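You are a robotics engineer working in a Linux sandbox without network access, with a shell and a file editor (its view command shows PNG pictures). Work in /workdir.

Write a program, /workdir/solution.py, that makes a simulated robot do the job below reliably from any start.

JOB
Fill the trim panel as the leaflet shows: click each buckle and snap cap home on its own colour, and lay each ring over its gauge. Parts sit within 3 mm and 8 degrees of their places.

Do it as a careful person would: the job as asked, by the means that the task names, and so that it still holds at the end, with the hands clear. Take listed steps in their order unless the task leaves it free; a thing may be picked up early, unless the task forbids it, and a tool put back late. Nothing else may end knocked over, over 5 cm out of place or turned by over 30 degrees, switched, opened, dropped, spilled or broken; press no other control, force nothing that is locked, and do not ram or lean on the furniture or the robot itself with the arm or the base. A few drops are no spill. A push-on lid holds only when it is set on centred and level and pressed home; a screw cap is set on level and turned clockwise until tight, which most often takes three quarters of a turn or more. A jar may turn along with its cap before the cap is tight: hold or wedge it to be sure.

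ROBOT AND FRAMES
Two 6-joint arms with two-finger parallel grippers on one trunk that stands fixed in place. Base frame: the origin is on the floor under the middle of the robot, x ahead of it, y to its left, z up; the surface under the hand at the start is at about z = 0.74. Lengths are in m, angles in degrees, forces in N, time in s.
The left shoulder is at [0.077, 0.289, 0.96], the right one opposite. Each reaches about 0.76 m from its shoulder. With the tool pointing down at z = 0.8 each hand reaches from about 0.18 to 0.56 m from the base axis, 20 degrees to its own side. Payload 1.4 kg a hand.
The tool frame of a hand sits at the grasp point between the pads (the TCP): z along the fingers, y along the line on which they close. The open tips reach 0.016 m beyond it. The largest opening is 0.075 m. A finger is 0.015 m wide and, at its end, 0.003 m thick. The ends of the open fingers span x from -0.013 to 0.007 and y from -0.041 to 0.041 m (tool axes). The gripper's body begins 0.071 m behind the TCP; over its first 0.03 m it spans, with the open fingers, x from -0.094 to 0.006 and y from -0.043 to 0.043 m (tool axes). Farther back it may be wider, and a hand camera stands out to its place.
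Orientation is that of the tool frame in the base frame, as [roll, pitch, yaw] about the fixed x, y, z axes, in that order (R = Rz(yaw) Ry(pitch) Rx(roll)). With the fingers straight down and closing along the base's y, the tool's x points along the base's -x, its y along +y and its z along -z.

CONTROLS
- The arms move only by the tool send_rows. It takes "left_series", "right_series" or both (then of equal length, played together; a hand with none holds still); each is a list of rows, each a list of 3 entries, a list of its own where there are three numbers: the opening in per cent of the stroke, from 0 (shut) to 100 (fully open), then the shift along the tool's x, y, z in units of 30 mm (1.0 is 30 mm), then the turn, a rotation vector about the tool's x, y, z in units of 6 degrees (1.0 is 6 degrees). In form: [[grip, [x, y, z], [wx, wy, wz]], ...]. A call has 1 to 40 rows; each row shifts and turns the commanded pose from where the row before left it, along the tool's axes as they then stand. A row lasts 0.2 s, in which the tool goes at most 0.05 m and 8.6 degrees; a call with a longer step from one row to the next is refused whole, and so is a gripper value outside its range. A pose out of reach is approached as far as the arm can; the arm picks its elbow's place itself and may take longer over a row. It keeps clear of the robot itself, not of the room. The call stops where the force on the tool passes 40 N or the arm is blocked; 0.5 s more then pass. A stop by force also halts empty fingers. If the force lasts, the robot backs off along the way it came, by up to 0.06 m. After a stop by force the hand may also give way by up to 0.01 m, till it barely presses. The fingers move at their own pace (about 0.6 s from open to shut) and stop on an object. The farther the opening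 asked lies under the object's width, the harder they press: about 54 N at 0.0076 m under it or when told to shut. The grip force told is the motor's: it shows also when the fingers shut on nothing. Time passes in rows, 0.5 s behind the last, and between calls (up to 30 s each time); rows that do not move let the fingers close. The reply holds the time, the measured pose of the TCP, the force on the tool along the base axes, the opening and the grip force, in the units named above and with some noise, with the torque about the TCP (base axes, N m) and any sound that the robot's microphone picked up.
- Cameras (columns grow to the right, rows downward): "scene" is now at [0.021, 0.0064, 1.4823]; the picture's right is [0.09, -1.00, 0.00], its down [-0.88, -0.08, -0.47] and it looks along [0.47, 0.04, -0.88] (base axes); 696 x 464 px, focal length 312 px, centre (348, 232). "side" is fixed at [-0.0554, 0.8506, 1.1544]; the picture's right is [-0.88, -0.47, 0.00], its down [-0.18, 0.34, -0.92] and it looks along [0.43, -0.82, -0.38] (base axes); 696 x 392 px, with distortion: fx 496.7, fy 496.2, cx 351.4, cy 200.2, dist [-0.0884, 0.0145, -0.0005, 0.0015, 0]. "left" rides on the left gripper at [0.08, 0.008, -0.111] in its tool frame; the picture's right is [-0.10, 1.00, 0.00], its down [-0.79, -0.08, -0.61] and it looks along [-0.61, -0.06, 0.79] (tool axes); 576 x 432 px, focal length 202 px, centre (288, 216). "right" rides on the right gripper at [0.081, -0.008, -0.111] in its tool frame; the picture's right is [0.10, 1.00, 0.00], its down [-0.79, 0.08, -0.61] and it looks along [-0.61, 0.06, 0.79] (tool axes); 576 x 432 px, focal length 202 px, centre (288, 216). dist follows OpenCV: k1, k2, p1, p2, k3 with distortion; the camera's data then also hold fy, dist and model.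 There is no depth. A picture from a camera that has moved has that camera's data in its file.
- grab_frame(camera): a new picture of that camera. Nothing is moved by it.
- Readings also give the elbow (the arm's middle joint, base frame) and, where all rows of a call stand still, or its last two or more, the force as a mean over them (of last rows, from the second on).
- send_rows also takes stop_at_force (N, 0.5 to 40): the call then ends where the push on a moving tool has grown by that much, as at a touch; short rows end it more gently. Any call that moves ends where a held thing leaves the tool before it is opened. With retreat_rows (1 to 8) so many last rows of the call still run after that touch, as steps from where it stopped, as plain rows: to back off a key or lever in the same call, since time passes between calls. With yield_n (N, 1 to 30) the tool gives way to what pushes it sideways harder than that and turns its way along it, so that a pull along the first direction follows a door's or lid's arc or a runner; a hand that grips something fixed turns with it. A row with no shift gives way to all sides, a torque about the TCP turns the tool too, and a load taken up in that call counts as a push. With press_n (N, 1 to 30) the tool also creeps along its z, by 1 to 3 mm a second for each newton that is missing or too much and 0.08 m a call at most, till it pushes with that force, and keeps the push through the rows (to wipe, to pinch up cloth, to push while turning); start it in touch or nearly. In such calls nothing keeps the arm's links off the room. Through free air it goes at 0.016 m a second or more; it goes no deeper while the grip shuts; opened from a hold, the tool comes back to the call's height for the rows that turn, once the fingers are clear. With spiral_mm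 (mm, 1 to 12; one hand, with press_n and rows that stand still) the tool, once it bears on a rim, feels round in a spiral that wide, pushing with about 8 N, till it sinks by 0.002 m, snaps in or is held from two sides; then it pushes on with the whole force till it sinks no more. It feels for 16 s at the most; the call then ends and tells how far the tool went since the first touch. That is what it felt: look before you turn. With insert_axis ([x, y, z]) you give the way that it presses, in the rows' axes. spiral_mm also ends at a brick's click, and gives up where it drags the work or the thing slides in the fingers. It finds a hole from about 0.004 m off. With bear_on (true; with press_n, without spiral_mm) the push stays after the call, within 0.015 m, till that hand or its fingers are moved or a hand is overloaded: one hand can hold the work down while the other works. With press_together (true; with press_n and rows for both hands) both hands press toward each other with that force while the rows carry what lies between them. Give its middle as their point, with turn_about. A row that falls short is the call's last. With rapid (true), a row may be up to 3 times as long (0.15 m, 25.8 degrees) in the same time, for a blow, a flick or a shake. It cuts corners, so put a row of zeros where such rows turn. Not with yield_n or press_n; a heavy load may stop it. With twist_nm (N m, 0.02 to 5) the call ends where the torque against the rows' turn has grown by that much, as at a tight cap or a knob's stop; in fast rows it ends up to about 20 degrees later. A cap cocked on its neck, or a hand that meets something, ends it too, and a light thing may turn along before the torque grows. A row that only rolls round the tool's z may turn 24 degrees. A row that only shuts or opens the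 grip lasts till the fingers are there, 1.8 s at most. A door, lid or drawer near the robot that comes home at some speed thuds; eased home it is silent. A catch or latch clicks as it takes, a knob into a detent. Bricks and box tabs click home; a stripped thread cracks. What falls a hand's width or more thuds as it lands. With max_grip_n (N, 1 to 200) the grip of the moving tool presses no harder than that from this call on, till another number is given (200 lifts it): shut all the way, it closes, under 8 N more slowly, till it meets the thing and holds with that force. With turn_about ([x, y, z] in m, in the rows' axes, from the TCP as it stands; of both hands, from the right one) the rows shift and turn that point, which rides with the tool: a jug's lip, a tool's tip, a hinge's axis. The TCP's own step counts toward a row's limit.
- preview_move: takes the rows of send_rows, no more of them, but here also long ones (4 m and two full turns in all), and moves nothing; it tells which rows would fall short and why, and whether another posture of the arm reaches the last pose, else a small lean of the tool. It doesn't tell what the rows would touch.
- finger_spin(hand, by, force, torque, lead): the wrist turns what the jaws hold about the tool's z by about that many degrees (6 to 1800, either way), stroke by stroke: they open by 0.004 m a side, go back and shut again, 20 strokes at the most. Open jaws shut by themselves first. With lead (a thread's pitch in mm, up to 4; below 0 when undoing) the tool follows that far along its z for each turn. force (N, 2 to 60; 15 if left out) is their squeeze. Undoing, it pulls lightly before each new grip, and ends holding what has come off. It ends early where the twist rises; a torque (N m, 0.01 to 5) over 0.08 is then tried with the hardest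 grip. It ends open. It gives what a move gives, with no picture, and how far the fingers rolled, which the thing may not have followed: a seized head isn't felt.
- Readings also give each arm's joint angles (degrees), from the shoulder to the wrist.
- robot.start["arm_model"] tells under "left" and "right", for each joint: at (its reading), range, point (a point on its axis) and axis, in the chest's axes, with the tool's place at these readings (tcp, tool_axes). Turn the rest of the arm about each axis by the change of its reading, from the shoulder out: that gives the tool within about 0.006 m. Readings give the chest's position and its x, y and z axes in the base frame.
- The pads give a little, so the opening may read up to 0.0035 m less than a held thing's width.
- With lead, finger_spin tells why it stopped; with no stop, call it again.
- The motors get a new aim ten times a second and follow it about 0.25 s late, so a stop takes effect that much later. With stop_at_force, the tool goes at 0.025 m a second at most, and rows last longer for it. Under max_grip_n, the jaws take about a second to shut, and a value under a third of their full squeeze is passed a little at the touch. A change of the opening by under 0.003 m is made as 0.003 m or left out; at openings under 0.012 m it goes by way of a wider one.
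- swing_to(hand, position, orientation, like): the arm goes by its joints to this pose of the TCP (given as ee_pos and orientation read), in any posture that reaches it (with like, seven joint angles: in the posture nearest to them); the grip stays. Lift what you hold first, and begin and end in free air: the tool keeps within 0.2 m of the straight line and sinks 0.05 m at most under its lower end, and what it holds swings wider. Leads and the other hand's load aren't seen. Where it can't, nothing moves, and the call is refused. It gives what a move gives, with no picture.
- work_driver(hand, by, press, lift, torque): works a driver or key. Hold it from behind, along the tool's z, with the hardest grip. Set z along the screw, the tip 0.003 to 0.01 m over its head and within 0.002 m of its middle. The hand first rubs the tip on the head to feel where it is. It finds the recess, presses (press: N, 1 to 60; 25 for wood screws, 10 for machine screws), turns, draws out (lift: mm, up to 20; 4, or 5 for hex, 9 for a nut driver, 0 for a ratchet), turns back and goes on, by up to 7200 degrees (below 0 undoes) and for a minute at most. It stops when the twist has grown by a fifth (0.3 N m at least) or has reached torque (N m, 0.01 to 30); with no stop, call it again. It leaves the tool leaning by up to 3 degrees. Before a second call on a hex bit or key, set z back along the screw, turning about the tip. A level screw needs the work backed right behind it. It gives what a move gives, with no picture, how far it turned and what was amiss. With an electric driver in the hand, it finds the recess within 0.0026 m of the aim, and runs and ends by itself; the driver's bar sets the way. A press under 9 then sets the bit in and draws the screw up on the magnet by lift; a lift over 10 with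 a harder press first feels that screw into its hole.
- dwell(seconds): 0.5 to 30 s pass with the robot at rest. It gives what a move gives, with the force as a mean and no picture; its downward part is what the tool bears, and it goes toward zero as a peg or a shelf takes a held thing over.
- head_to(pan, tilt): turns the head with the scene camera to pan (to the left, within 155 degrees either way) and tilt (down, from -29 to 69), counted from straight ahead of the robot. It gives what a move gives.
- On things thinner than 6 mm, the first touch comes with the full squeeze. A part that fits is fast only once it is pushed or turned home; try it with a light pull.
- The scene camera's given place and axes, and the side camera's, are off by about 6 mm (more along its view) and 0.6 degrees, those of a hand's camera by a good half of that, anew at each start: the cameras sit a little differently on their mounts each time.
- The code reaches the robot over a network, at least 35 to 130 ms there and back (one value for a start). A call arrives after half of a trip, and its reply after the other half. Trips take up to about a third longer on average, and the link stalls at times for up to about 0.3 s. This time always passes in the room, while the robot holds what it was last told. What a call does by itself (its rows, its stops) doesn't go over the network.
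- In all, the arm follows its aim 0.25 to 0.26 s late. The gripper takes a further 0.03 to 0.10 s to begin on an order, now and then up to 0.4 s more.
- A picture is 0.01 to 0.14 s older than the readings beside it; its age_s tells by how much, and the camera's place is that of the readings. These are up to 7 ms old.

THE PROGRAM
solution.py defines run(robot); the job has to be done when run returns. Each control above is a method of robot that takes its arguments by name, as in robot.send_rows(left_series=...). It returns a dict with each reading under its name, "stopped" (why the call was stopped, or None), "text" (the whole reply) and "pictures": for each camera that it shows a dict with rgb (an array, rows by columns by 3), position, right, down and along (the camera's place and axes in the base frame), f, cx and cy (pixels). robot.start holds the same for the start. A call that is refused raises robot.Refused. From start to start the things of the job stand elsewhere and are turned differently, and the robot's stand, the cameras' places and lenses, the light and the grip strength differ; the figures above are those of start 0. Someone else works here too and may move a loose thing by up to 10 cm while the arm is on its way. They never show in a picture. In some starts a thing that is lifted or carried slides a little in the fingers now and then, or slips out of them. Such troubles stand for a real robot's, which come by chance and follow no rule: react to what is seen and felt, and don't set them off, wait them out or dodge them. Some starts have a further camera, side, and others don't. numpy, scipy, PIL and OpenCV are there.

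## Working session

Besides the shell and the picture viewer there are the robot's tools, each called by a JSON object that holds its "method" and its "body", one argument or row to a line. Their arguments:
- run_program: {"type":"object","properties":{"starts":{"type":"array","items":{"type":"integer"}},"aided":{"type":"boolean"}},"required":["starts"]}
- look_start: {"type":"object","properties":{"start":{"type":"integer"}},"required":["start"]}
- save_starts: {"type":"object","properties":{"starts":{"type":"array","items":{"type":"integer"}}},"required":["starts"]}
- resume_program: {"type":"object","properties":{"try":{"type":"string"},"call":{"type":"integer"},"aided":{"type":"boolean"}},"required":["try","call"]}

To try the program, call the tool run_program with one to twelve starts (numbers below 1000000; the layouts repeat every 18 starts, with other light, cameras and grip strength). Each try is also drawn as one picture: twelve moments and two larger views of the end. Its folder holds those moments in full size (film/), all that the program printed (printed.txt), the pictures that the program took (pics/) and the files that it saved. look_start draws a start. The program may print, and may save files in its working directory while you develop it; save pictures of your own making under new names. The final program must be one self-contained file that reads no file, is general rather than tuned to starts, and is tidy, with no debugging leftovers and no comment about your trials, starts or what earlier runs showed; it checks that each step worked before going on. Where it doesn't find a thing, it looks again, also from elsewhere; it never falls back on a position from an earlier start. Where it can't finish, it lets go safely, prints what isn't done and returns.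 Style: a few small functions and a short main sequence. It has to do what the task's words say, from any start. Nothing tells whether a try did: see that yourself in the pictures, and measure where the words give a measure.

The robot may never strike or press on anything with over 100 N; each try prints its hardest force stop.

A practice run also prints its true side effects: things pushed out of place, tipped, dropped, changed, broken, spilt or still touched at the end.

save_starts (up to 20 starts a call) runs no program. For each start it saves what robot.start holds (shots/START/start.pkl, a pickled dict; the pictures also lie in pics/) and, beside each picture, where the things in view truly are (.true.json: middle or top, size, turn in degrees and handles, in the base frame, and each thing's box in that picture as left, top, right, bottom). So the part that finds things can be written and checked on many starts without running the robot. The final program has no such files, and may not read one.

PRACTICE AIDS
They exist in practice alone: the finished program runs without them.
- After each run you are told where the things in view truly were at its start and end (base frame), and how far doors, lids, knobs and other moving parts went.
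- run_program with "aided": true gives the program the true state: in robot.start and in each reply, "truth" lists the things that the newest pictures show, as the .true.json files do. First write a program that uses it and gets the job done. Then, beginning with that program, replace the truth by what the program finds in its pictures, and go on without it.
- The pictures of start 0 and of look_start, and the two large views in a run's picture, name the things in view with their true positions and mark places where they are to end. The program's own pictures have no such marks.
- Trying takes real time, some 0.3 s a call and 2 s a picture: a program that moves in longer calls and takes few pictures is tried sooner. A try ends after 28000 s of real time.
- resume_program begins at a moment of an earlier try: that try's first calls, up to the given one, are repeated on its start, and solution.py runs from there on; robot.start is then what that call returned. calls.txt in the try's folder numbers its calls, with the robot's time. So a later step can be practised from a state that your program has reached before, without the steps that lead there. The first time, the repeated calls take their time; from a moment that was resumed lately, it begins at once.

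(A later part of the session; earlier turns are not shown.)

```bash
cd /workdir && cat src/d_hand.py src/e_cell.py
```

```text
# ---------------------------------------------------------------- moving

STIFFNESS = np.array([80, 80, 80, 12, 10, 10]) * 1000 * np.pi / 180
PARKED = np.array([62.0, 0, 105, 75, 0, 0])
WRIST_JOINTS = np.array([0, 0, 0, 1, 1, 1])
CARRY_Z, TOO_HARD = 38, 100


def weight_moments(q):
    """Roughly what the arm's weight asks of the shoulder, the elbow and the wrist, in N m."""
    upper, fore, _ = np.sin(np.radians(np.cumsum(q[1:4])))
    hand = apply(forward(q * (0, 1, 1, 1, 1, 1)), (-30, 0, -110))[0] - 20 - UPPER_ARM * upper - FOREARM * fore
    return np.cumsum([0.0088 * hand, 4.95 * fore, 8.0 * upper])[::-1]


def lead(q, way):
    """How far the command must run ahead of the joints to move them this way against their friction."""
    band = np.array([0.4, 0.1 + 0.15 * abs(weight_moments(q)[0]), 0.85, 0.55, 0.55, 0.5])
    return (0, -0.05, -0.3, 0, 0, 0) + band * np.sign(way) * (abs(way) > 0.05)


class Hand:
    """One arm. It learns from its camera how its true pose differs from the readings, and works in the panel's frame.
    The state holds the base's place (3), joint offsets (6), sag (3), the camera's mount (6) and passing errors (6)."""

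    def __init__(self, robot, side):
        self.robot, self.side, self.outward = robot, side, 1 if side == "left" else -1
        self.opening, self.held, self.play, self.clicked, self.adrift = 75, None, np.zeros(6), False, True
        self.read(robot.start)
        self.aim, self.base = self.q.copy(), shift(*ARM_BASE[side])
        self.given_mount = inv(self.base @ read_pose(robot.start, side)) @ camera_pose(robot.start["pictures"][side])
        self.state = np.r_[np.zeros(9), 0.04, 0.17, 0.55, np.zeros(12)]
        self.cov = doubt(10, 10, 2, 1.5, 1, 1.2, 2.5, 2.5, 2.5, .05, .1, .4, 2.5, 2.5, 4, .35, .35, .35, *[0.1] * 6)

    def read(self, reply):
        self.reply, self.width = reply, 1000 * reply[self.side + "_width"]
        self.clicked |= any(sound in str(reply.get("heard")) for sound in ("click", "snap"))
        a, mirror = reply[self.side + "_joint angles"], -self.outward
        q = np.array([mirror * a[0], a[1], a[3] - 13.76, a[4] + 13.76, mirror * (a[5] - 90), mirror * a[6]])
        J = derivative(forward, q)[:3]
        self.q = q + J.T @ solve(J @ J.T + 4 * np.eye(3), (inv(forward(q)) @ read_pose(reply, self.side))[:3, 3])

    def errors(self, q, state):
        return state[3:9] + state[18:] + self.play + np.r_[0, state[9:12] * weight_moments(q), 0, 0]

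    def pose(self, q=None, state=None):
        """Where the TCP truly is at the readings q."""
        q, state = self.q if q is None else q, self.state if state is None else state
        return shift(*state[:3]) @ self.base @ forward(q + self.errors(q, state))

    def mount(self, state=None):
        return self.given_mount @ twist((self.state if state is None else state)[12:18])

    def joints(self, T):
        """The readings at which the TCP truly is at T."""
        true = backward(inv(shift(*self.state[:3]) @ self.base) @ T)
        return true - self.errors(true - self.errors(true, self.state), self.state)

    def bearing(self, T):
        x, y = T[:2, 3] - self.base[:2, 3]
        return np.degrees(np.arctan2(y, x))

    def distance(self, T):
        return norm(T[..., :2, 3] - self.base[:2, 3], axis=-1)

    def strain(self, T):
        """How hard it is to hold the tool at these poses, with the camera above the work and ahead of the chest,
        and the gripper's body clear of the leaflet behind the panel."""
        q, camera, front = backward(inv(self.base) @ T), T @ self.given_mount[:, 3], T[..., 0, :] @ (-94, 0, -71, 1)
        ahead = camera @ inv(self.base)[0]
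        beyond = np.max([16 - q[2], q[3] - 92, abs(q[4]) - 65, abs(q[5]) - 100, 21 - camera[..., 2], 143 - ahead], axis=0)
        near = [(55 - q[2]) / 12, abs(q[4]) / 30, abs(q[5]) / 70, np.minimum(front - 125, 70) / 15, (165 - ahead) / 12]
        return (np.maximum(near, 0) ** 2).sum(0) + (beyond > 0) * (TOO_HARD + 3 * beyond)

    def vantage(self, place, turn=0, tilt=12):
        """Readings with the tool at this place, leaning by about tilt if it can."""
        tilts = np.arange(-9, 50, 3)
        poses = np.array([place @ facing(self.bearing(place) + turn, t) for t in tilts])
        return self.joints(poses[np.argmin(self.strain(poses) + ((tilts - tilt) / 15) ** 2)])

    def height(self, q=None):
        return apply(self.pose(q), TIP)[2]

    def raised(self, q, z):
        """These readings with the shoulder turned till the fingertips are at the height z."""
        step = np.eye(6)[1]
        for _ in range(3):
            q = q + step * (z - self.height(q)) / (self.height(q + step) - self.height(q))
        return q

    def send(self, aims, rest=1, **options):
        """Command these joint angles in turn."""
        poses = [forward(q) for q in [self.aim, *aims, *[aims[-1]] * rest]]
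        rows, before = rows_along(poses, self.opening / 0.75), self.q
        for i in range(0, len(rows), 40):
            self.read(self.robot.send_rows(**{self.side + "_series": rows[i:i + 40]}, **options))
            if self.reply["stopped"]:
                break
        self.aim = self.q.copy() if self.reply["stopped"] else np.array(aims[-1])
        self.adrift |= bool(self.reply["stopped"])
        self.play = np.clip(self.play - (self.q - before) * (abs(self.q - before) > 0.08), -0.1, 0.1)
        keep = np.r_[np.ones(18), np.full(6, np.exp(-norm(self.q - before) / 30))]
        self.state, self.cov = self.state * keep, self.cov * np.outer(keep, keep) + np.diag(1 - keep ** 2) * 0.1 ** 2
        return not self.reply["stopped"]

    def anchor(self):
        """Rows count from the last command, which a stop of either arm resets. Give the arm a known one again."""
        T, self.aim, self.adrift = shift(*ARM_BASE[self.side]) @ forward(self.q), self.q.copy(), False
        angles = [np.degrees(np.arctan2(T[2, 1], T[2, 2])), -np.degrees(np.arcsin(T[2, 0])), heading(T)]
        self.read(self.robot.swing_to(hand=self.side, position=(T[:3, 3] / 1000).tolist(), orientation=[*map(float, angles)],
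                                      like=self.reply[self.side + "_joint angles"]))

    def follow(self, path, rest=1):
        return self.send([q + lead(q, q - before) for before, q in zip([self.q, *path], path)], rest)

    def go(self, q, pace=6.0):
        return self.follow(steps(self.q, q, pace))

    def lift(self, z):
        return self.height() > z - 5 or self.go(self.raised(self.q, z), 2)

    def travel(self, q, z):
        """Up, across to the readings q at a safe height, and down till the fingertips are at the height z."""
        clear = max(CARRY_Z, z + 12)
        if self.lift(CARRY_Z):
            if self.adrift:
                self.anchor()
            line = steps(self.q, self.raised(q, clear), 5)
            heights = np.linspace(self.height(), clear, len(line) + 1)[1:]
            return self.follow(list(map(self.raised, line, heights))) and self.go(self.raised(q, z), 2)

    def park(self):
        parked = PARKED * (self.outward, 1, 1, 1, 1, 1)
        if norm(self.q - parked) > 5:
            self.lift(CARRY_Z + 25)
            self.go(parked, 8)
        self.adrift = True

    def grip(self, opening):
        self.opening = opening
        return self.send([self.aim], 2)

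    def holding(self):
        return self.held is not None and self.width > 10

    def landing(self, frame, goal):
        """The readings that bring this frame of the tool onto the goal by the shoulder and the wrist alone."""
        q, joints, ways = self.q.copy(), [1, 3, 4, 5], [0, 1, 2, 5]
        for _ in range(3):
            J = derivative(lambda x: self.pose(x) @ frame, q)
            q[joints] += solve(J[np.ix_(ways, joints)], untwist(inv(self.pose(q) @ frame) @ goal)[ways])
        return q

    def relax(self):
        """Aim at where the joints are, so that their friction holds them there."""
        return self.send([self.q + lead(self.q, np.zeros(6))])

    def steer(self, frame, goal, tolerance):
        """Turn the wrist so that the shoulder alone can lower the frame onto the goal. Its joints stick, so it is
        jogged by short pulses. Tells whether it was there already."""
        for count in range(9):
            way = (self.landing(frame, goal) - self.q) * WRIST_JOINTS
            way *= abs(way) * (0, 0, 0, 4.4, 3.1, 0.6) > tolerance
            if not way.any():
                break
            rest = np.where(WRIST_JOINTS, self.q, self.aim) if count else self.q + lead(self.q, np.zeros(6))
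            self.send([rest + np.sign(way) * (1.1 + 0.05 * count) + np.clip(2.6 * way, -3.3, 3.3), rest + way])
        return count == 0

    def lower(self, z):
        """Down by the shoulder till the fingertips are at the height z or rest on something."""
        for _ in range(6):
            before = self.height()
            if before < z + 0.6:
                break
            step = self.raised(self.q, z + 0.3 * max(0, before - z - 3)) - self.q
            aim = self.q + step + lead(self.q, step)
            aim[1] = max(aim[1], self.aim[1] + 0.15)
            if not self.send([aim]) or aim[1] - self.q[1] > lead(self.q, step)[1] + 0.6:
                break

    def give(self, q, force):
        """How far the soft joints give when the fingertips push with this force."""
        J = derivative(lambda x: self.pose(x) @ shift(*TIP), q)[:3]
        return np.degrees(J.T @ self.pose(q)[:3, :3].T @ force) / STIFFNESS

    def press(self, direction, forces):
        """Push in short strokes of growing force till something clicks home. Tells whether it did."""
        for force in forces:
            if self.clicked:
                break
            q, give = self.q.copy(), self.give(self.q, force * np.array(direction))
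            self.send([q + give, q + give, q + give * 3 / force])
        return self.clicked

    def slide(self, T, force):
        """Move the tool straight to the pose T, pushing with this force."""
        start = self.pose()
        path = [self.joints(between(start, T, share)) for share in np.linspace(0, 1, int(norm((T - start)[:3, 3]) / 4) + 2)]
        return self.send([q + self.give(q, force) + lead(q, (path[-1] - path[0]) / 4) for q in path])

    def look(self):
        picture = self.robot.grab_frame(camera=self.side)["pictures"][self.side]
        q = backward(inv(shift(*ARM_BASE[self.side])) @ camera_pose(picture) @ inv(self.given_mount))
        view = View(picture, self.pose(q) @ self.mount())
        view.q = q
        return view

    def cover(self, view):
        """Leave the gripper out of a view."""
        for line in finger_lines(self.width):
            view.hide(apply(inv(self.mount()), line), 3)
        view.hidden[280:, 130:460] = 1
        return view

    def learn(self, view, model, placed, slack):
        """Lay the model, expected at placed(state) before the camera but for the doubt slack, on the picture's edges,
        and correct the state by it. Gives the model's pose before the camera and the share of edges that agree."""
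        J = derivative(placed, self.state)
        pose, told, share = align(view, model, placed(self.state), J @ self.cov @ J.T + slack)
        if share > 0.55:
            state = self.state
            for _ in range(3):
                J = derivative(placed, state)
                cov = J @ self.cov @ J.T + slack
                state = self.state + self.cov @ J.T @ solve(cov + 1e-6 * np.eye(6), untwist(
                    inv(placed(state)) @ pose) + J @ (state - self.state))
            gain = self.cov @ J.T @ solve(np.eye(6) + told @ cov, told)
            self.state, self.cov = state, self.cov - gain @ J @ self.cov
            view.pose = self.pose(view.q) @ self.mount()
        return pose, share

    def sight(self, view, model, T, slack):
        """Find a model that is expected at T in the panel's frame. Gives its pose and the share of edges that agree."""
        pose, share = self.learn(view, model, lambda state: inv(self.pose(view.q, state) @ self.mount(state)) @ T, slack)
        return view.pose @ pose, share


def steps(start, end, pace):
    count = int(max(abs((end - start) * (1.5, 1.5, 1, 0.7, 0.7, 0.7))) / pace) + 1
    return list(np.linspace(start, end, count + 1)[1:])



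# ---------------------------------------------------------------- the work place

EXACT = doubt(0.1, 0.1, 0.1, 0.02, 0.02, 0.02)
TABLE = (-228, 280, -640, 640)
HEAD_POSES = (0, 58), (12, 54), (-12, 62), (-20, 52), (20, 60)


class Cell:
    """The robot, the panel and the parts."""

    def __init__(self, robot):
        self.robot, self.hands = robot, [Hand(robot, "left"), Hand(robot, "right")]
        self.parts = [*map(Tongue, SOCKETS), *map(Cap, STUDS), *map(Ring, GAUGES)]
        self.panel = self.scene = None

    def park(self, but=None):
        for hand in self.hands:
            if hand is not but:
                hand.park()

    def survey(self, number=0):
        """Look at the table with the head camera, the arms out of the way. Tells whether the panel showed."""
        self.park()
        for pan, tilt in np.roll(HEAD_POSES, -number, axis=0).tolist():
            self.robot.head_to(pan=pan, tilt=tilt)
            picture = self.robot.grab_frame(camera="scene")["pictures"]["scene"]
            panel = find_panel(picture)
            if panel is not None:
                self.panel, self.scene = panel, View(picture, inv(panel) @ camera_pose(picture))
                return True
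        return False

    def calibrate(self, hand):
        """Look at the fingers and the panel from several sides, to learn where the hand truly is."""
        hand.base = inv(level(self.panel, 740 - TABLE_Z)) @ hand.base
        for x, y, z, turn, tilt in ((-60, 60, 130, 0, 15), (-100, 0, 75, 20, 8), (20, 130, 70, -20, 38), (-120, 140, 60, 10, 0)):
            hand.go(hand.vantage(shift(x, y * hand.outward, z), turn * hand.outward, tilt))
            view = hand.look()
            hand.learn(view, finger_model(hand.width), lambda state: inv(hand.mount(state)), EXACT)
            hand.sight(hand.cover(view), PANEL, np.eye(4), EXACT)
        hand.park()

    def look(self, hand, part):
        """A view from the hand, placed by the panel where that shows. The parts in place are left out of it."""
        view = hand.cover(hand.look())
        for other in self.parts:
            if other.done and other is not part:
                view.hide(apply(inv(view.pose) @ other.goal, other.hull), 1)
        hidden = view.hidden.copy()
        view.hide(apply(inv(view.pose) @ (part.pose if hand.held is None else hand.pose() @ hand.held), part.hull), 4)
        hand.sight(view, PANEL, np.eye(4), EXACT)
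        view.hidden = hidden
        return view

    def candidates(self, view, part, region, step):
        """Poses at which the part may be in this view, with their scores, the likeliest first."""
        avoid = [(*other.goal[:2, 3], other.radius) for other in self.parts if other.done] + part.mirages
        avoid += [(x + dx, y, 20) for x, y in SOCKETS.values() for dx in (14, 36)] + [(x, y, 9) for x, y in STUDS.values()]
        found = [(score, shift(z=z) @ T) for z in part.levels
                 for score, T in Map(view, region, z + 0.6 * part.height, step).matches(part, avoid, z == 0)]
        return sorted((f for f in found if f[0] > 0.15), key=lambda f: -f[0])

    def room(self, part, points):
        """How far these points of the table are from its edge and from all things but this part."""
        flat = Map(self.scene, TABLE, TABLE_Z, 3)
        own = np.hypot(flat.x - part.pose[0, 3], flat.y - part.pose[1, 3]) < part.radius + 12
        free = ((flat.like["table"] > 0.5) | own) & (depth_in_panel(flat.x, flat.y) < 0)
        room = 3 * cv2.distanceTransform(cv2.medianBlur(free.astype(np.uint8), 3), cv2.DIST_L2, 5)
        return sample(room, (points - TABLE[::2])[..., ::-1] / 3, cv2.INTER_LINEAR)

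    def rests(self, part):
        """Poses across the table at which the part could be put down, and how cramped each is."""
        points = np.mgrid[-420:421:20, -197:100:6][::-1].transpose(1, 2, 0)
        spare = self.room(part, points) - part.radius
        cramped = (np.maximum(0, 26 - spare) / 5) ** 2 + 30 * (spare < 10) + abs(points[..., 0] + 160) / 100
        turns = [spin(z=turn) for turn in range(-90, min(91, part.period - 90), 15)]
        poses = [shift(*row[i], TABLE_Z) @ turn for row, i in zip(points, cramped.argmin(1)) for turn in turns]
        return np.array(poses), np.repeat(cramped.min(1), len(turns))


# ---------------------------------------------------------------- planning

Move = namedtuple("Move", "cost hand grasp start end final")
RELAY_COST = 6


def holds(hand, part, places):
    """The strain of holding the part, by place, by turn that leaves it the same, and by grasp."""
    tools, widths, awkward = map(np.array, zip(*part.grasps))
    tools = places[:, None, None] @ part.alike[:, None] @ tools
    corners = np.array([[(x, side * (w / 2 + 12), 10.5, 1) for x in (-10.5, 7) for side in (-1, 1)] for w in widths])
    x, y, z = np.moveaxis(tools[..., :3, :] @ corners.transpose(0, 2, 1), -2, 0)
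    on_edge = np.clip(depth_in_panel(x, y).max(-1) + 4, 0, 12) ** 2 / 2 * (places[:, None, None, 2, 3] < -4)
    return hand.strain(tools) + awkward + on_edge


def plan(cell, part):
    """The easiest next move of the part: to its goal, or to a rest from which it can be brought there better."""
    rests, cramped = cell.rests(part)
    ends, moves = np.array([part.goal, *rests]), []
    put = np.array([holds(hand, part, ends) for hand in cell.hands])
    put[:, 0] += [(max(0, np.degrees(np.arccos(-grasp.tool[2, 2])) - 34) / 4) ** 2 for grasp in part.grasps]
    least = put.min(2)
    onward = np.r_[0, (least[:, 1:] + least[:, :1]).min((0, 2)) + cramped + RELAY_COST]
    for i, hand in enumerate(cell.hands):
        take = holds(hand, part, part.pose[None])[0]
        total = take.min(0) + least[i] + onward[:, None]
        end, k = np.unravel_index(total.argmin(), total.shape)
        too_far = take.min() > TOO_HARD and hand.distance(part.pose) > 600
        start = None if too_far else part.pose @ part.alike[take[:, k].argmin()]
        moves.append(Move(total.min(), hand, part.grasps[k], start, ends[end] @ part.alike[put[i, end, :, k].argmin()], end == 0))
    return min(moves, key=lambda move: move.cost)
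```

```bash
cd /workdir && cat src/f_skills.py xl.py
```

```text
# ---------------------------------------------------------------- skills

def loosely(part, mm, degrees, dz=0.5):
    """The doubt about a part that lies on a known level."""
    return doubt(mm, mm, dz, 0.3, 0.3, degrees if part.period > 15 else 0.01)


def locate(cell, part):
    """Find the part with the head camera, then from nearby with a hand's. Tells whether it was found."""
    found = cell.candidates(cell.scene, part, TABLE, 2)
    if not found or len(part.mirages) > 3:
        part.mirages.clear()
        return False
    part.pose = found[0][1]
    hand, (x, y) = min(cell.hands, key=lambda hand: hand.distance(part.pose)), part.pose[:2, 3]
    back = spin(z=hand.bearing(part.pose))[:2, 0] * max(min(50, x - hand.base[0, 3] - 240), hand.distance(part.pose) - 600)
    hand.opening = 75
    hand.travel(hand.vantage(shift(*(x, y) - back, 65)), 55)
    view, seen = cell.look(hand, part), []
    for score, T in cell.candidates(view, part, (x - 150, x + 150, y - 150, y + 150), 1.5)[:4]:
        pose, _, share = align(view, part.model, inv(view.pose) @ T, loosely(part, 4, 6, 2))
        if share > 0.72 and score + share > 1:
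            seen.append((score + share, level(view.pose @ pose, T[2, 3])))
    if seen:
        part.pose = hand.sight(view, part.model, max(seen, key=lambda s: s[0])[1], loosely(part, 3, 3))[0]
    else:
        part.mirages.append((x, y, 15))
    return bool(seen)


def reach(cell, hand, part, tool):
    """Bring the tool over its place on the part, by sight. Tells whether the part is still there."""
    z = min(part.levels, key=lambda z: abs(z - part.pose[2, 3]))
    if not hand.travel(hand.joints(part.pose @ tool), z + part.height + 9):
        return False
    for _ in range(3):
        part.pose, share = hand.sight(cell.look(hand, part), part.model, level(part.pose, z), loosely(part, 3, 3))
        if share < 0.6 or hand.steer(inv(tool), part.pose, 1.0):
            break
    return share >= 0.6


def pick(cell, hand, part, grasp):
    """Take the part. Tells whether it is in the hand."""
    hand.opening = grasp.width + 15
    if not reach(cell, hand, part, grasp.tool):
        return False
    hand.lower(max(part.pose[2, 3] + part.tip, TABLE_Z))
    hand.steer(inv(grasp.tool), part.pose, 1.0)
    hand.grip(0)
    astray = untwist(inv(grasp.tool) @ inv(part.pose) @ hand.pose())
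    hand.held = twist(astray * (-1, 0, -1, 0, -1, 0)) @ inv(grasp.tool)
    if abs(hand.width - grasp.width + 1.5) > 3.5:
        let_go(hand, part)
    return hand.held is not None


def let_go(hand, part):
    hand.relax()
    hand.grip(max(hand.width + 14, 35))
    part.pose, hand.held = hand.pose() @ hand.held, None
    hand.lift(CARRY_Z)


def drag(cell, hand, part):
    """Draw a part that lies too far for a grasp nearer with the fingertips: leaning sideways, the hand reaches farther."""
    def fingertips(place):
        lean = spin(z=hand.bearing(place)) @ shift(3, 0, part.height) @ facing(0, 57) @ spin(z=90 * hand.outward)
        return shift(*place[:3, 3]) @ lean @ shift(*-np.array(TIP))

    hand.opening = 0
    if reach(cell, hand, part, inv(part.pose) @ fingertips(part.pose)):
        ways = np.concatenate([arc(length) for length in (30, 50, 80, 120)])
        lines = part.pose[:2, 3] + ways[:, None] * np.linspace(0, 1, 13)[:, None]
        room = cell.room(part, lines)
        tight = np.maximum(0, np.minimum(room[:, :1] + np.arange(13), part.radius + 10) - room).max(1)
        far = np.maximum(norm(lines[:, -1] - hand.base[:2, 3], axis=1), 640)
        end = shift(*lines[np.argmin(far + 8 * tight + 0.03 * norm(ways, axis=1)), -1], part.pose[2, 3])
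        hand.lower(part.pose[2, 3] + 2)
        hand.slide(shift(z=hand.height() - end[2, 3] - part.height) @ fingertips(end), (0, 0, -3))
    hand.lift(CARRY_Z)


def put_down(cell, hand, part, rest=None):
    """Set the part on the table: at this rest, or else at the easiest one."""
    if rest is None:
        rests, cramped = cell.rests(part)
        rests = rests[:, None] @ part.alike
        cost = hand.strain(rests @ inv(hand.held)) + cramped[:, None] + norm(rests - hand.pose(), axis=(2, 3)) / 100
        rest = rests[np.unravel_index(cost.argmin(), cost.shape)]
    for _ in range(2):
        if hand.holding() and hand.travel(hand.joints(rest @ inv(hand.held)), TABLE_Z + 14):
            hand.steer(hand.held, rest, 2.5)
            hand.lower(TABLE_Z - 6)
            break
    let_go(hand, part)


def line_up(cell, hand, part, goal, z, tolerance):
    """Carry the part to z above the goal and line it up, by sight. Tells whether it is still in the hand."""
    taken = hand.held
    if not hand.travel(hand.joints(goal @ inv(taken)), goal[2, 3] + part.tip + z):
        return False
    for _ in range(5):
        slack = doubt(2.5, 1, 1, 1, 3, 4 if part.period > 15 else 0.01)
        pose, _, share = align(cell.look(hand, part), part.model, inv(hand.mount()) @ taken, slack)
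        hand.held = hand.mount() @ pose if share > 0.5 else taken
        if not hand.holding() or hand.steer(hand.held, goal, tolerance):
            break
    return hand.holding()


def off_goal(hand, goal):
    return untwist(inv(goal) @ hand.pose() @ hand.held)


def click_buckle(cell, hand, part, goal):
    """Set the tongue down before its socket, slide it in and push it home."""
    start = goal @ shift(x=-32)
    if not line_up(cell, hand, part, start, 9, 0.6):
        return False
    hand.lower(hand.height(hand.landing(hand.held, start)))
    hand.steer(hand.held, start, 0.6)
    for x in (-14, 2):
        hand.slide(goal @ shift(x=x) @ inv(hand.held), (0.5, 0, -1.5))
    if all(abs(off_goal(hand, goal)[:3] + (1, 0, 0)) < (4, 2.5, 2.5)):
        hand.press((1, 0, -0.08), (20, 25, 30, 35))
    if not hand.clicked:
        hand.slide(start @ inv(hand.held), (-1, 0, 0))
    return hand.clicked


def snap_cap(cell, hand, part, goal):
    """Set the cap on its stud and push it home."""
    if not line_up(cell, hand, part, goal @ shift(z=4), 7, 0.4):
        return False
    hand.lower(goal[2, 3])
    return hand.press((0, 0, -1), (12, 19, 25, 31) if off_goal(hand, goal)[2] < 3.3 else (5,))


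def lay_ring(cell, hand, part, goal):
    """Lower the ring over its gauge till the fingertips are on the panel."""
    if not line_up(cell, hand, part, goal @ shift(z=2.5), 10, 0.4):
        return False
    hand.lower(-3)
    return hand.height() < 2.5


def lies_home(cell, hand, part):
    """Whether the ring is seen flat round its gauge."""
    view = cell.look(hand, part)
    pose, _, share = align(view, part.model, inv(view.pose) @ part.goal, doubt(3, 3, 0.5, 3, 3, 4))
    off = untwist(inv(part.goal) @ view.pose @ pose)
    return share > 0.5 and norm(off[:2]) < 2.8 and norm(off[3:5]) < 5 and (abs(off[5]) < 7.5 or part.period == 15)


# ---------------------------------------------------------------- the job

FITTING = {Tongue: click_buckle, Cap: snap_cap, Ring: lay_ring}


def fit(cell, hand, part, goal):
    """Put the held part in its place and let go of it there."""
    hand.clicked = False
    for _ in range(3):
        if hand.holding() and FITTING[type(part)](cell, hand, part, goal):
            let_go(hand, part)
            part.done = not isinstance(part, Ring) or lies_home(cell, hand, part)
            return


def advance(cell, part):
    """Bring the part one move nearer to its place, and leave the hand empty."""
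    move = plan(cell, part)
    hand = move.hand
    cell.park(but=hand)
    if move.start is None:
        return drag(cell, hand, part)
    part.pose = move.start
    if pick(cell, hand, part, move.grasp) and move.final:
        fit(cell, hand, part, move.end)
    if hand.held is not None:
        put_down(cell, hand, part, None if move.final else move.end)


def work_on(cell, part, tries):
    for number in range(tries):
        if not part.done and cell.survey(number // 2) and locate(cell, part):
            advance(cell, part)


def run(robot):
    cell = Cell(robot)
    if cell.survey():
        for hand in cell.hands:
            cell.calibrate(hand)
        for kind in (Tongue, Cap, Ring):
            for tries in (6, 10):
                for part in cell.parts:
                    if isinstance(part, kind):
                        work_on(cell, part, tries)
    cell.park()
    missing = [part.name for part in cell.parts if not part.done]
    print("Not done: " + ", ".join(missing) if missing else "All parts are in their places.")

import pickle,time,copy,os
np.set_printoptions(precision=1,suppress=True,linewidth=200)
LOG=[]; MOVES=[]; CELL=[None]
def note(*a): print('   ',*[('%.2f'%x if isinstance(x,float) else x) for x in a])
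_look=Hand.look; _send=Hand.send; _learn=Hand.learn
TC='blue red white green black yellow'.split(); CC='yellow green red black blue'.split()
def look(self,tag=None):
    pic={}
    grab=self.robot.grab_frame
    class R:
        def grab_frame(s,**k): r=grab(**k); pic.update(r['pictures'][k['camera']]); pic['truth']=r.get('truth'); return r
    robot=self.robot; self.robot=R(); v=_look(self); self.robot=robot
    LOG.append(dict(pic=pic,side=self.side,q=v.q,pose=v.pose,mount=self.mount(),width=self.width,tag=tag,state=self.state,cov=self.cov,base=self.base,given=self.given_mount,aim=self.aim,qr=self.q,held=self.held,play=self.play,fits=[],aligns=[],call=robot.n))
    v.log=LOG[-1]; return v
def send(self,aims,*a,**k):
    q0=self.q; r=_send(self,aims,*a,**k); MOVES.append(dict(side=self.side,aim=np.array(aims[-1]),q0=q0,q=self.q,n=len(aims),reply={k:v for k,v in self.reply.items() if k not in('pictures','truth')},pose=self.pose(),nlog=len(LOG),call=self.robot.n))
    if not r: note('STOPPED',self.robot.n,self.reply['stopped'][:110])
    if 'out of reach' in self.reply['text']: note('SHORT',self.robot.n,[l for l in self.reply['text'].split('\n') if 'out of reach' in l][0][55:150])
    h=self.reply.get('heard')
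    if h and 'snap' not in str(h): note('HEARD',h)
    return r
def learn(self,view,model,*a,**k):
    b=self.pose(); pose,share=_learn(self,view,model,*a,**k); view.log['fits'].append((model is PANEL,pose,share,untwist(inv(b)@self.pose()))); view.log['pose']=view.pose; return pose,share
Hand.look=look; Hand.send=send; Hand.learn=learn
_align=align
def align(view,model,T,cov,*a,**k):
    r=_align(view,model,T,cov,*a,**k)
    if hasattr(view,'log') and model is not PANEL: view.log['aligns'].append((T,cov,r[0],r[2]))
    return r
def force(h): return np.array(h.reply.get(h.side+'_mean force',h.reply[h.side+'_wrist_force']))
class Counting:
    def __init__(s,robot): s.r=robot; s.start=robot.start; s.Refused=robot.Refused; s.n=0
    def __getattr__(s,k):
        f=getattr(s.r,k)
        def call(**a): s.n+=1; return f(**a)
        return call
def checkpoint(cell,label,**more):
    r=cell.robot; sc=cell.scene
    hands=[{**h.__dict__,'robot':None,'reply':{k:v for k,v in h.reply.items() if k!='pictures'}} for h in cell.hands]
    st=dict(panel=cell.panel,scene={**sc.__dict__,'image':sc.image.astype(np.float16)},hands=hands,parts=[dict(pose=p.pose,done=p.done,mirages=p.mirages) for p in cell.parts],more=more)
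    pickle.dump(st,open('ck%04d.pkl'%r.n,'wb'))
def restore(robot,run,n):
    st=pickle.load(open('/workdir/runs/%s/ck%04d.pkl'%(run,n),'rb')); cell=Cell.__new__(Cell); cell.panel=st['panel']; cell.robot=robot; robot.n=n
    cell.scene=View.__new__(View); cell.scene.__dict__.update(st['scene']); cell.scene.image=cell.scene.image.astype(np.float32); cell.hands=[Hand.__new__(Hand) for _ in 'lr']
    for h,d in zip(cell.hands,st['hands']): h.__dict__.update(d); h.robot=robot
    cell.parts=[*map(Tongue, SOCKETS), *map(Cap, STUDS), *map(Ring, GAUGES)]
    for p,d in zip(cell.parts,st['parts']): p.__dict__.update(d)
    return cell
def shares(n0): return ' '.join('%d:%s/%s'%(i,'%d'%(100*LOG[i]['fits'][0][2]) if LOG[i]['fits'] else '',','.join('%d'%(100*a[3]) for a in LOG[i]['aligns'])) for i in range(n0,len(LOG)))
def flat(T): return np.r_[T[:3,3],heading(T)]
def tiltof(T): return np.degrees(np.arccos(-T[2,2]))
def truth(cell,part,P):
    ts=[t for t in (LOG[-1]['pic']['truth'] or []) if part.name.split()[1][:3] in t['name']]
    if not ts: return ''
    t=min(ts,key=lambda x:norm(1000*np.array(x['centre'])[:2]-(cell.panel@P)[:2,3])); return 'T%s y%s t%s'%([round(1000*c) for c in t['centre']],t['yaw'],t['tilt'])
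def wrap(name,after,before=None):
    f=globals()[name]
    def g(*a,**k):
        n0=len(LOG); b=before(*a) if before else None; r=f(*a,**k); after(r,n0,b,*a); return r
    globals()[name]=g
_cand=Cell.candidates; SCORES=[]
def cand(self,*a): r=_cand(self,*a); SCORES.append('/'.join('%d'%(100*s) for s,_ in r[:3])); return r
Cell.candidates=cand
def _b(cell,part): checkpoint(cell,part.name); print('==',part.name,'call',cell.robot.n)
wrap('locate',lambda r,n0,b,cell,part: note('locate',r,flat(part.pose) if part.pose is not None else None,shares(n0),*SCORES[-2:]),_b)
wrap('plan',lambda m,n0,b,cell,part: note('plan',m.hand.side,'cost %.0f tilt %.0f'%(m.cost,tiltof(m.grasp.tool)),'DRAG' if m.start is None else 'final' if m.final else flat(m.end)))
wrap('pick',lambda r,n0,b,cell,hand,part,grasp: note('pick',r,'w %.1f/%.1f'%(hand.width,grasp.width),untwist(grasp.tool@hand.held) if r else '',shares(n0)))
wrap('line_up',lambda r,n0,b,cell,hand,part,goal,z,tol: note('lined',r,'w %.1f'%hand.width,'slip',untwist(inv(b)@hand.held),'aim',untwist(inv(goal)@hand.pose(hand.raised(hand.q,hand.height(hand.landing(hand.held,goal))))@hand.held),shares(n0),truth(cell,part,goal)),lambda cell,hand,*a:hand.held)
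wrap('off_goal',lambda r,n0,b,hand,goal: note('off',r,'tip %.1f'%hand.height()))
wrap('lay_ring',lambda r,n0,b,cell,hand,part,goal: (note('laid',r),off_goal(hand,goal)))
wrap('lies_home',lambda r,n0,b,cell,hand,part: note('home',r,untwist(inv(part.goal)@LOG[-1]['pose']@LOG[-1]['aligns'][-1][2]),shares(n0),truth(cell,part,part.goal)))
wrap('drag',lambda r,n0,b,cell,hand,part: note('dragged from',flat(part.pose),shares(n0)))
wrap('put_down',lambda r,n0,b,cell,hand,part,*a: note('put',flat(part.pose)))
FITTING[Ring]=lay_ring
_press=Hand.press
def press(self,*a):
    n=self.robot.n; r=_press(self,*a); note('press',r,self.robot.n-n); return r
Hand.press=press
_run=run
def logged(f,robot):
    robot=Counting(robot)
    try: f(robot)
    finally: pickle.dump((None,LOG,MOVES),open('log.pkl','wb'))
def run(robot): logged(_run,robot)
```

```bash
cd /workdir && ls -la --time-style=full-iso runs/027_start*/printed.txt; grep -n "ring call" runs/027_start1/printed.txt | head -3; sed -n '/round ring call/,$p' runs/027_start1/printed.txt | cut -c1-230 | head -90
```

```text
-rw-r--r-- 1 agent agent 22797 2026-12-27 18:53:45.914796407 +0000 runs/027_start1/printed.txt
-rw-r--r-- 1 agent agent 21232 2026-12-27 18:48:17.794811142 +0000 runs/027_start13/printed.txt
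-rw-r--r-- 1 agent agent 28878 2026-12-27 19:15:29.486737865 +0000 runs/027_start8/printed.txt
169:== round ring call 1096
174:== round ring call 1121
178:== round ring call 1137
== round ring call 1096
    locate True [  18.5 -363.4    6.9    0. ] 158:84/93,68,44,33,93 55/54/30 50/23/21
    plan right cost 11 tilt 20 [-167.  100.   -8.   45.]
    pick True w 46.3/46.9 [-0.5  0.  -0.4  0.   0.1  0. ] 159:35/80 160:32/71
    put [-165.4  100.    -4.9   45.1]
== round ring call 1121
    locate True [-165.9   97.9   -7.9   -0. ] 161:86/76,76,70,32,79 61/58/32 61/33/18
    plan left cost 5 tilt 36 final
    pick False w 61.5/46.9  162:69/64 163:56/53
== round ring call 1137
    locate True [-165.8   98.    -7.9   -0. ] 164:84/79,69,72,20,79 60/56/29 60/32/18
    plan left cost 5 tilt 36 final
    pick False w 61.5/46.9  165:71/59
== round ring call 1151
    locate True [-165.7   98.    -8.    -0. ] 166:85/76,69,30,62,76 60/57/29 61/32/19
    plan left cost 5 tilt 36 final
    pick False w 61.5/46.9  167:70/65 168:62/63 169:63/57
== round ring call 1172
    locate True [-165.7   98.1   -7.9   -0. ] 170:86/75,65,26,30,75 62/58/29 58/31/18
    plan left cost 5 tilt 36 final
    pick True w 46.3/46.9 [-0.9  0.  -2.1  0.   0.9  0. ] 171:61/63 172:64/62
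    lined True w 46.3 slip [-2.9 -0.7  0.1 -0.1 -3.1 -0. ] aim [ 0.1  0.1  0.   0.1 -3.7  0.2] 173:93/70 174:93/79 175:94/73 176:93/77 177:94/67 T[620, 62, 760] y-5.0 t1
    laid True
    off [ 0.5 -1.5 -1.   0.1 -3.7  0.1] tip -0.5
    home False [ 2.7 -1.3  0.1  0.1 -1.3 -1.4] 178:97/64 T[622, 60, 751] y-5.0 t0
== round ring call 1228
    locate False [ 114. -312.   -8.    0.] 179:41/29,38,23,30 29/28/28 21/21/21
== D ring call 1236
    locate True [ -76.8 -288.9    6.4    9.2] 180:98/93,78,68,72,92 67/66/42 75/58/43
    plan right cost 7 tilt 38 final
    pick True w 46.3/46.3 [-0.1  0.  -0.1  0.   0.5  0. ] 181:87/86 182:90/81 183:83/85
    lined True w 46.3 slip [ 0.9  0.1 -0.5  0.7 -0.  -0.7] aim [-0.2 -0.3 -0.  -0.3 -0.7 -0.1] 184:92/80 185:92/88 186:88/87 187:90/87 188:92/88 T[617, -19, 759] y-90.0 t1
    laid False
    off [ 1.3  0.1  4.  -0.1 -1.1 -0.1] tip 2.8
    lined True w 46.2 slip [ 1.4  0.1 -0.3  0.3 -2.3  0.6] aim [ 0.4  0.9  0.   0.3 -2.3 -0.3] 189:88/85 190:91/88 191:94/85 192:89/82 193:93/92 T[616, -22, 758] y-90.0 t2
    laid False
    off [ 1.1  2.2  5.   0.5 -2.6 -0.3] tip 4.2
    lined True w 46.2 slip [ 0.1 -0.1  0.   0.5 -0.   0.1] aim [-0.1 -0.3 -0.  -0.2 -0.1 -0. ] 194:94/86 195:92/83 196:94/80 197:94/79 198:88/73 T[617, -19, 766] y-92.0 t1
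    laid True
    off [ 5.6  1.4 -0.  -0.2 -0.9 -0.3] tip -0.5
    home False [ 3.   0.1 -0.4  1.1  1.9  0. ] 199:89/73 T[622, -21, 751] y-93.0 t0
== D ring call 1347
    locate False [  16. -282.   -8.   10.] 200:96/69,64,53,46 42/42/25 41/35/30
== D ring call 1355
    locate False [   0.  -276.     6.5 -170. ] 201:96/63,67,65,42 43/25/25 41/30/30
== D ring call 1363
    locate False [ -12. -286.   -8. -170.] 202:95/63,64,68,64 25/25/24 29/29/29
== D ring call 1371
    locate True [81.  84.9 -0.2 -4.3] 203:96/77,43,34,61,78 25/24/24 40/28/21
    plan right cost 10 tilt 40 final
    pick False w 35.0/46.7  204:90/73 205:87/72 206:92/69
== D ring call 1398
    locate False [ 278. -312.   -8.  -90.] 207:27/25,53,44,52 24/24/24 18/17/15
== square ring call 1406
    locate True [  83.9 -262.8    7.1    8.5] 208:97/93,35,81,37,93 61/58/34 47/39/36
    plan right cost 3 tilt 34 final
    pick True w 39.8/39.8 [ 1.   0.   2.6  0.  -0.2  0. ] 209:88/88 210:87/95 211:87/88
    lined True w 39.8 slip [ 0.9  0.1 -1.   0.8 -0.2  0.3] aim [ 0.  -0.6  0.  -0.  -0.4  0.1] 212:90/96 213:86/96 214:89/96 T[624, -100, 762] y-90.0 t1
    laid True
    off [-0.2  0.3  2.2 -0.1 -0.5  0.3] tip -0.9
    home True [ 0.3 -0.3  0.5  0.  -1.1 -0.1] 215:87/77 T[622, -101, 751] y-90.0 t0
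== triangle ring call 1449
    locate True [ -63.2 -376.5    7.     8.7] 216:84/100,26,56,26,100 57/56/36 51/27/27
    plan right cost 4 tilt 30 final
    pick True w 45.6/46.4 [-0.1 -0.1  0.5  0.  -0.   0. ] 217:0/88 218:0/89
    lined True w 45.6 slip [ 0.3  1.4  0.4  0.9 -0.8  1.6] aim [ 0.2 -0.8  0.   0.6 -0.5  0.4] 219:83/76 220:85/78 221:87/83 222:88/75 223:85/80 T[619, -177, 762] y30.0 t1
    laid True
    off [ 1.1 -0.9  3.5  0.7 -0.7  0.4] tip 1.0
    home False [ 3.4 -0.4 -0.1  5.5 -3.  -0.6] 224:91/82 T[618, -180, 755] y29.0 t8
== triangle ring call 1496
    locate False [ -74.  -614.     6.5   90. ] 225:0/23,24,17,21 32/32/31 28/27/27
== triangle ring call 1504
    locate False [  82.  -376.     6.5   40. ] 226:28/39,36,36,34 31/30/30 25/24/23
== triangle ring call 1512
    locate False [ -68.  -400.     6.5   40. ] 227:70/69,28,61,53 31/31/31 28/25/25
== triangle ring call 1520
    locate False [-176.  -614.     6.5   90. ] 228:0/21,21,26,30 34/33/32 30/30/27
== triangle ring call 1528
    locate False [-176.  -614.     6.5   90. ]  30/30/27 33/33/31
== oval ring call 1530
    locate True [   4.4 -275.8    6.6    8.2] 229:91/88,73,88,70,88 62/61/24 73/57/30
    plan right cost 2 tilt 28 final
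    pick True w 50.5/50.8 [ 0.2  0.   0.8  0.  -0.2  0. ] 230:84/86 231:78/84
    lined True w 50.5 slip [ 1.1 -0.1 -0.2 -0.  -1.   1.7] aim [-0.1 -0.3 -0.   0.6 -1.  -0. ] 232:87/91 233:84/93 234:75/91 235:84/91 236:86/93 T[621, -260, 760] y-91.0 t0
    laid True
    off [ 1.3 -0.9  0.4  0.6 -1.2 -0.1] tip -1.8
    home True [ 2.1  0.  -0.2  1.4  0.4  0.1] 237:92/81 T[621, -260, 751] y-91.0 t0
== round ring call 1587
    locate False [-198.  -610.     6.5    0. ] 238:0/23,20,20,23 30/27/27 24/23/22
== round ring call 1595
```

```bash
cd /workdir && cat vp.py vm.py; ls runs/027_start1 | head -20; du -sh runs; df -h . | tail -1
```

```text
from solution import *
import sys
# vp.py RUN "[idx]" part-index [zoom]  : crop round last align (or whole picture if zoom=0)
_,L,M=pickle.load(open('runs/%s/log.pkl'%sys.argv[1],'rb')); parts=[*map(Tongue, SOCKETS), *map(Cap, STUDS), *map(Ring, GAUGES)]
ims=[]; Z=int(sys.argv[3]) if len(sys.argv)>3 else 0
for it in eval(sys.argv[2]):
    i,p,k=(list(it)+[-1])[:3] if isinstance(it,tuple) else (it,None,-1)
    l=L[i]; im=l['pic']['rgb'][...,::-1].copy(); v=View(l['pic'],l['pose'])
    if Z and l['aligns']:
        T=l['aligns'][k][2]; c=v.pixels(T[:3,3]); h=int(180/Z); c=np.clip(c,h,np.array([576,432])-h).astype(int)
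        a=cv2.resize(im[c[1]-h:c[1]+h,c[0]-h:c[0]+h],(360,360),interpolation=cv2.INTER_CUBIC); b=a.copy()
        if p is not None:
            for u in silhouette(v,parts[p].model,T)[1]: cv2.circle(b,tuple(np.round((u-c+h+.5)*180/h-.5).astype(int)),1,(255,0,255),-1)
        im=np.vstack([a,b])
    cv2.putText(im,str(i),(4,18),0,.6,(255,255,0),2); ims.append(im)
n=min(5 if Z else 3,len(ims)); ims+=[ims[0]*0]*(-len(ims)%n); cv2.imwrite('v/a.png',np.vstack([np.hstack(ims[i:i+n]) for i in range(0,len(ims),n)]))
from solution import *
import sys
_,L,M=pickle.load(open('runs/%s/log.pkl'%sys.argv[1],'rb')); a,b=int(sys.argv[2]),int(sys.argv[3])
f=lambda v:' '.join('%6.2f'%x for x in v)
for m in M:
    if a<=m['nlog']<=b: print(m['nlog'],'n%-2d'%m['n'],'dq',f(m['q']-m['q0']),'| lag',f(m['aim']-m['q']),'| tip',' '.join('%.1f'%x for x in apply(m['pose'],TIP)),'w%.0f'%(1000*m['reply'][m['side']+'_width']))
print(m['q'])
calls.txt
ck0026.pkl
ck0058.pkl
ck0120.pkl
ck0172.pkl
ck0264.pkl
ck0342.pkl
ck0408.pkl
ck0443.pkl
ck0470.pkl
ck0506.pkl
ck0520.pkl
ck0542.pkl
ck0589.pkl
ck0697.pkl
ck0744.pkl
ck0780.pkl
ck0837.pkl
ck0862.pkl
ck0891.pkl
2.6G	runs
/dev/vda        252G  4.1G   78G   6% /
```

```bash
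cd /workdir && for r in 025_start0 027_start1 027_start8 027_start13; do echo $r $(wc -l < runs/$r/calls.txt) $(ls runs/$r/pics | wc -l); tail -1 runs/$r/calls.txt | cut -c1-100; ls -l --time-style=full-iso runs/$r/ck*.pkl | awk '{print $7,$9}' | sed -n '1p;5p;10p;20p;$p' | cut -c1-8,19-; done; awk '{print $0}' runs/025_start0/calls.txt | head -5 | cut -c1-200
```

```text
025_start0 825 310
825 1331.6 s send_rows
16:58:39 runs/025_start0/ck0026.pkl
17:02:49 runs/025_start0/ck0225.pkl
17:05:56 runs/025_start0/ck0362.pkl
17:12:22 runs/025_start0/ck0663.pkl
17:15:29 runs/025_start0/ck0794.pkl
027_start1 2197 806
2197 3474.5 s grab_frame
17:43:28 runs/027_start1/ck0026.pkl
17:48:54 runs/027_start1/ck0264.pkl
17:55:51 runs/027_start1/ck0506.pkl
18:06:12 runs/027_start1/ck0939.pkl
18:53:43 runs/027_start1/ck2197.pkl
027_start8 2652 956
2652 4146.6 s grab_frame
17:43:30 runs/027_start8/ck0026.pkl
17:47:02 runs/027_start8/ck0196.pkl
17:50:10 runs/027_start8/ck0273.pkl
18:01:18 runs/027_start8/ck0716.pkl
19:15:28 runs/027_start8/ck2652.pkl
027_start13 1807 732
1807 3306.8 s grab_frame
17:43:29 runs/027_start13/ck0026.pkl
17:46:25 runs/027_start13/ck0169.pkl
17:48:36 runs/027_start13/ck0224.pkl
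17:57:14 runs/027_start13/ck0518.pkl
18:48:15 runs/027_start13/ck1807.pkl
1 4.5 s send_rows
2 8.9 s send_rows
3 10.1 s head_to
4 10.1 s grab_frame
5 17.6 s send_rows
```

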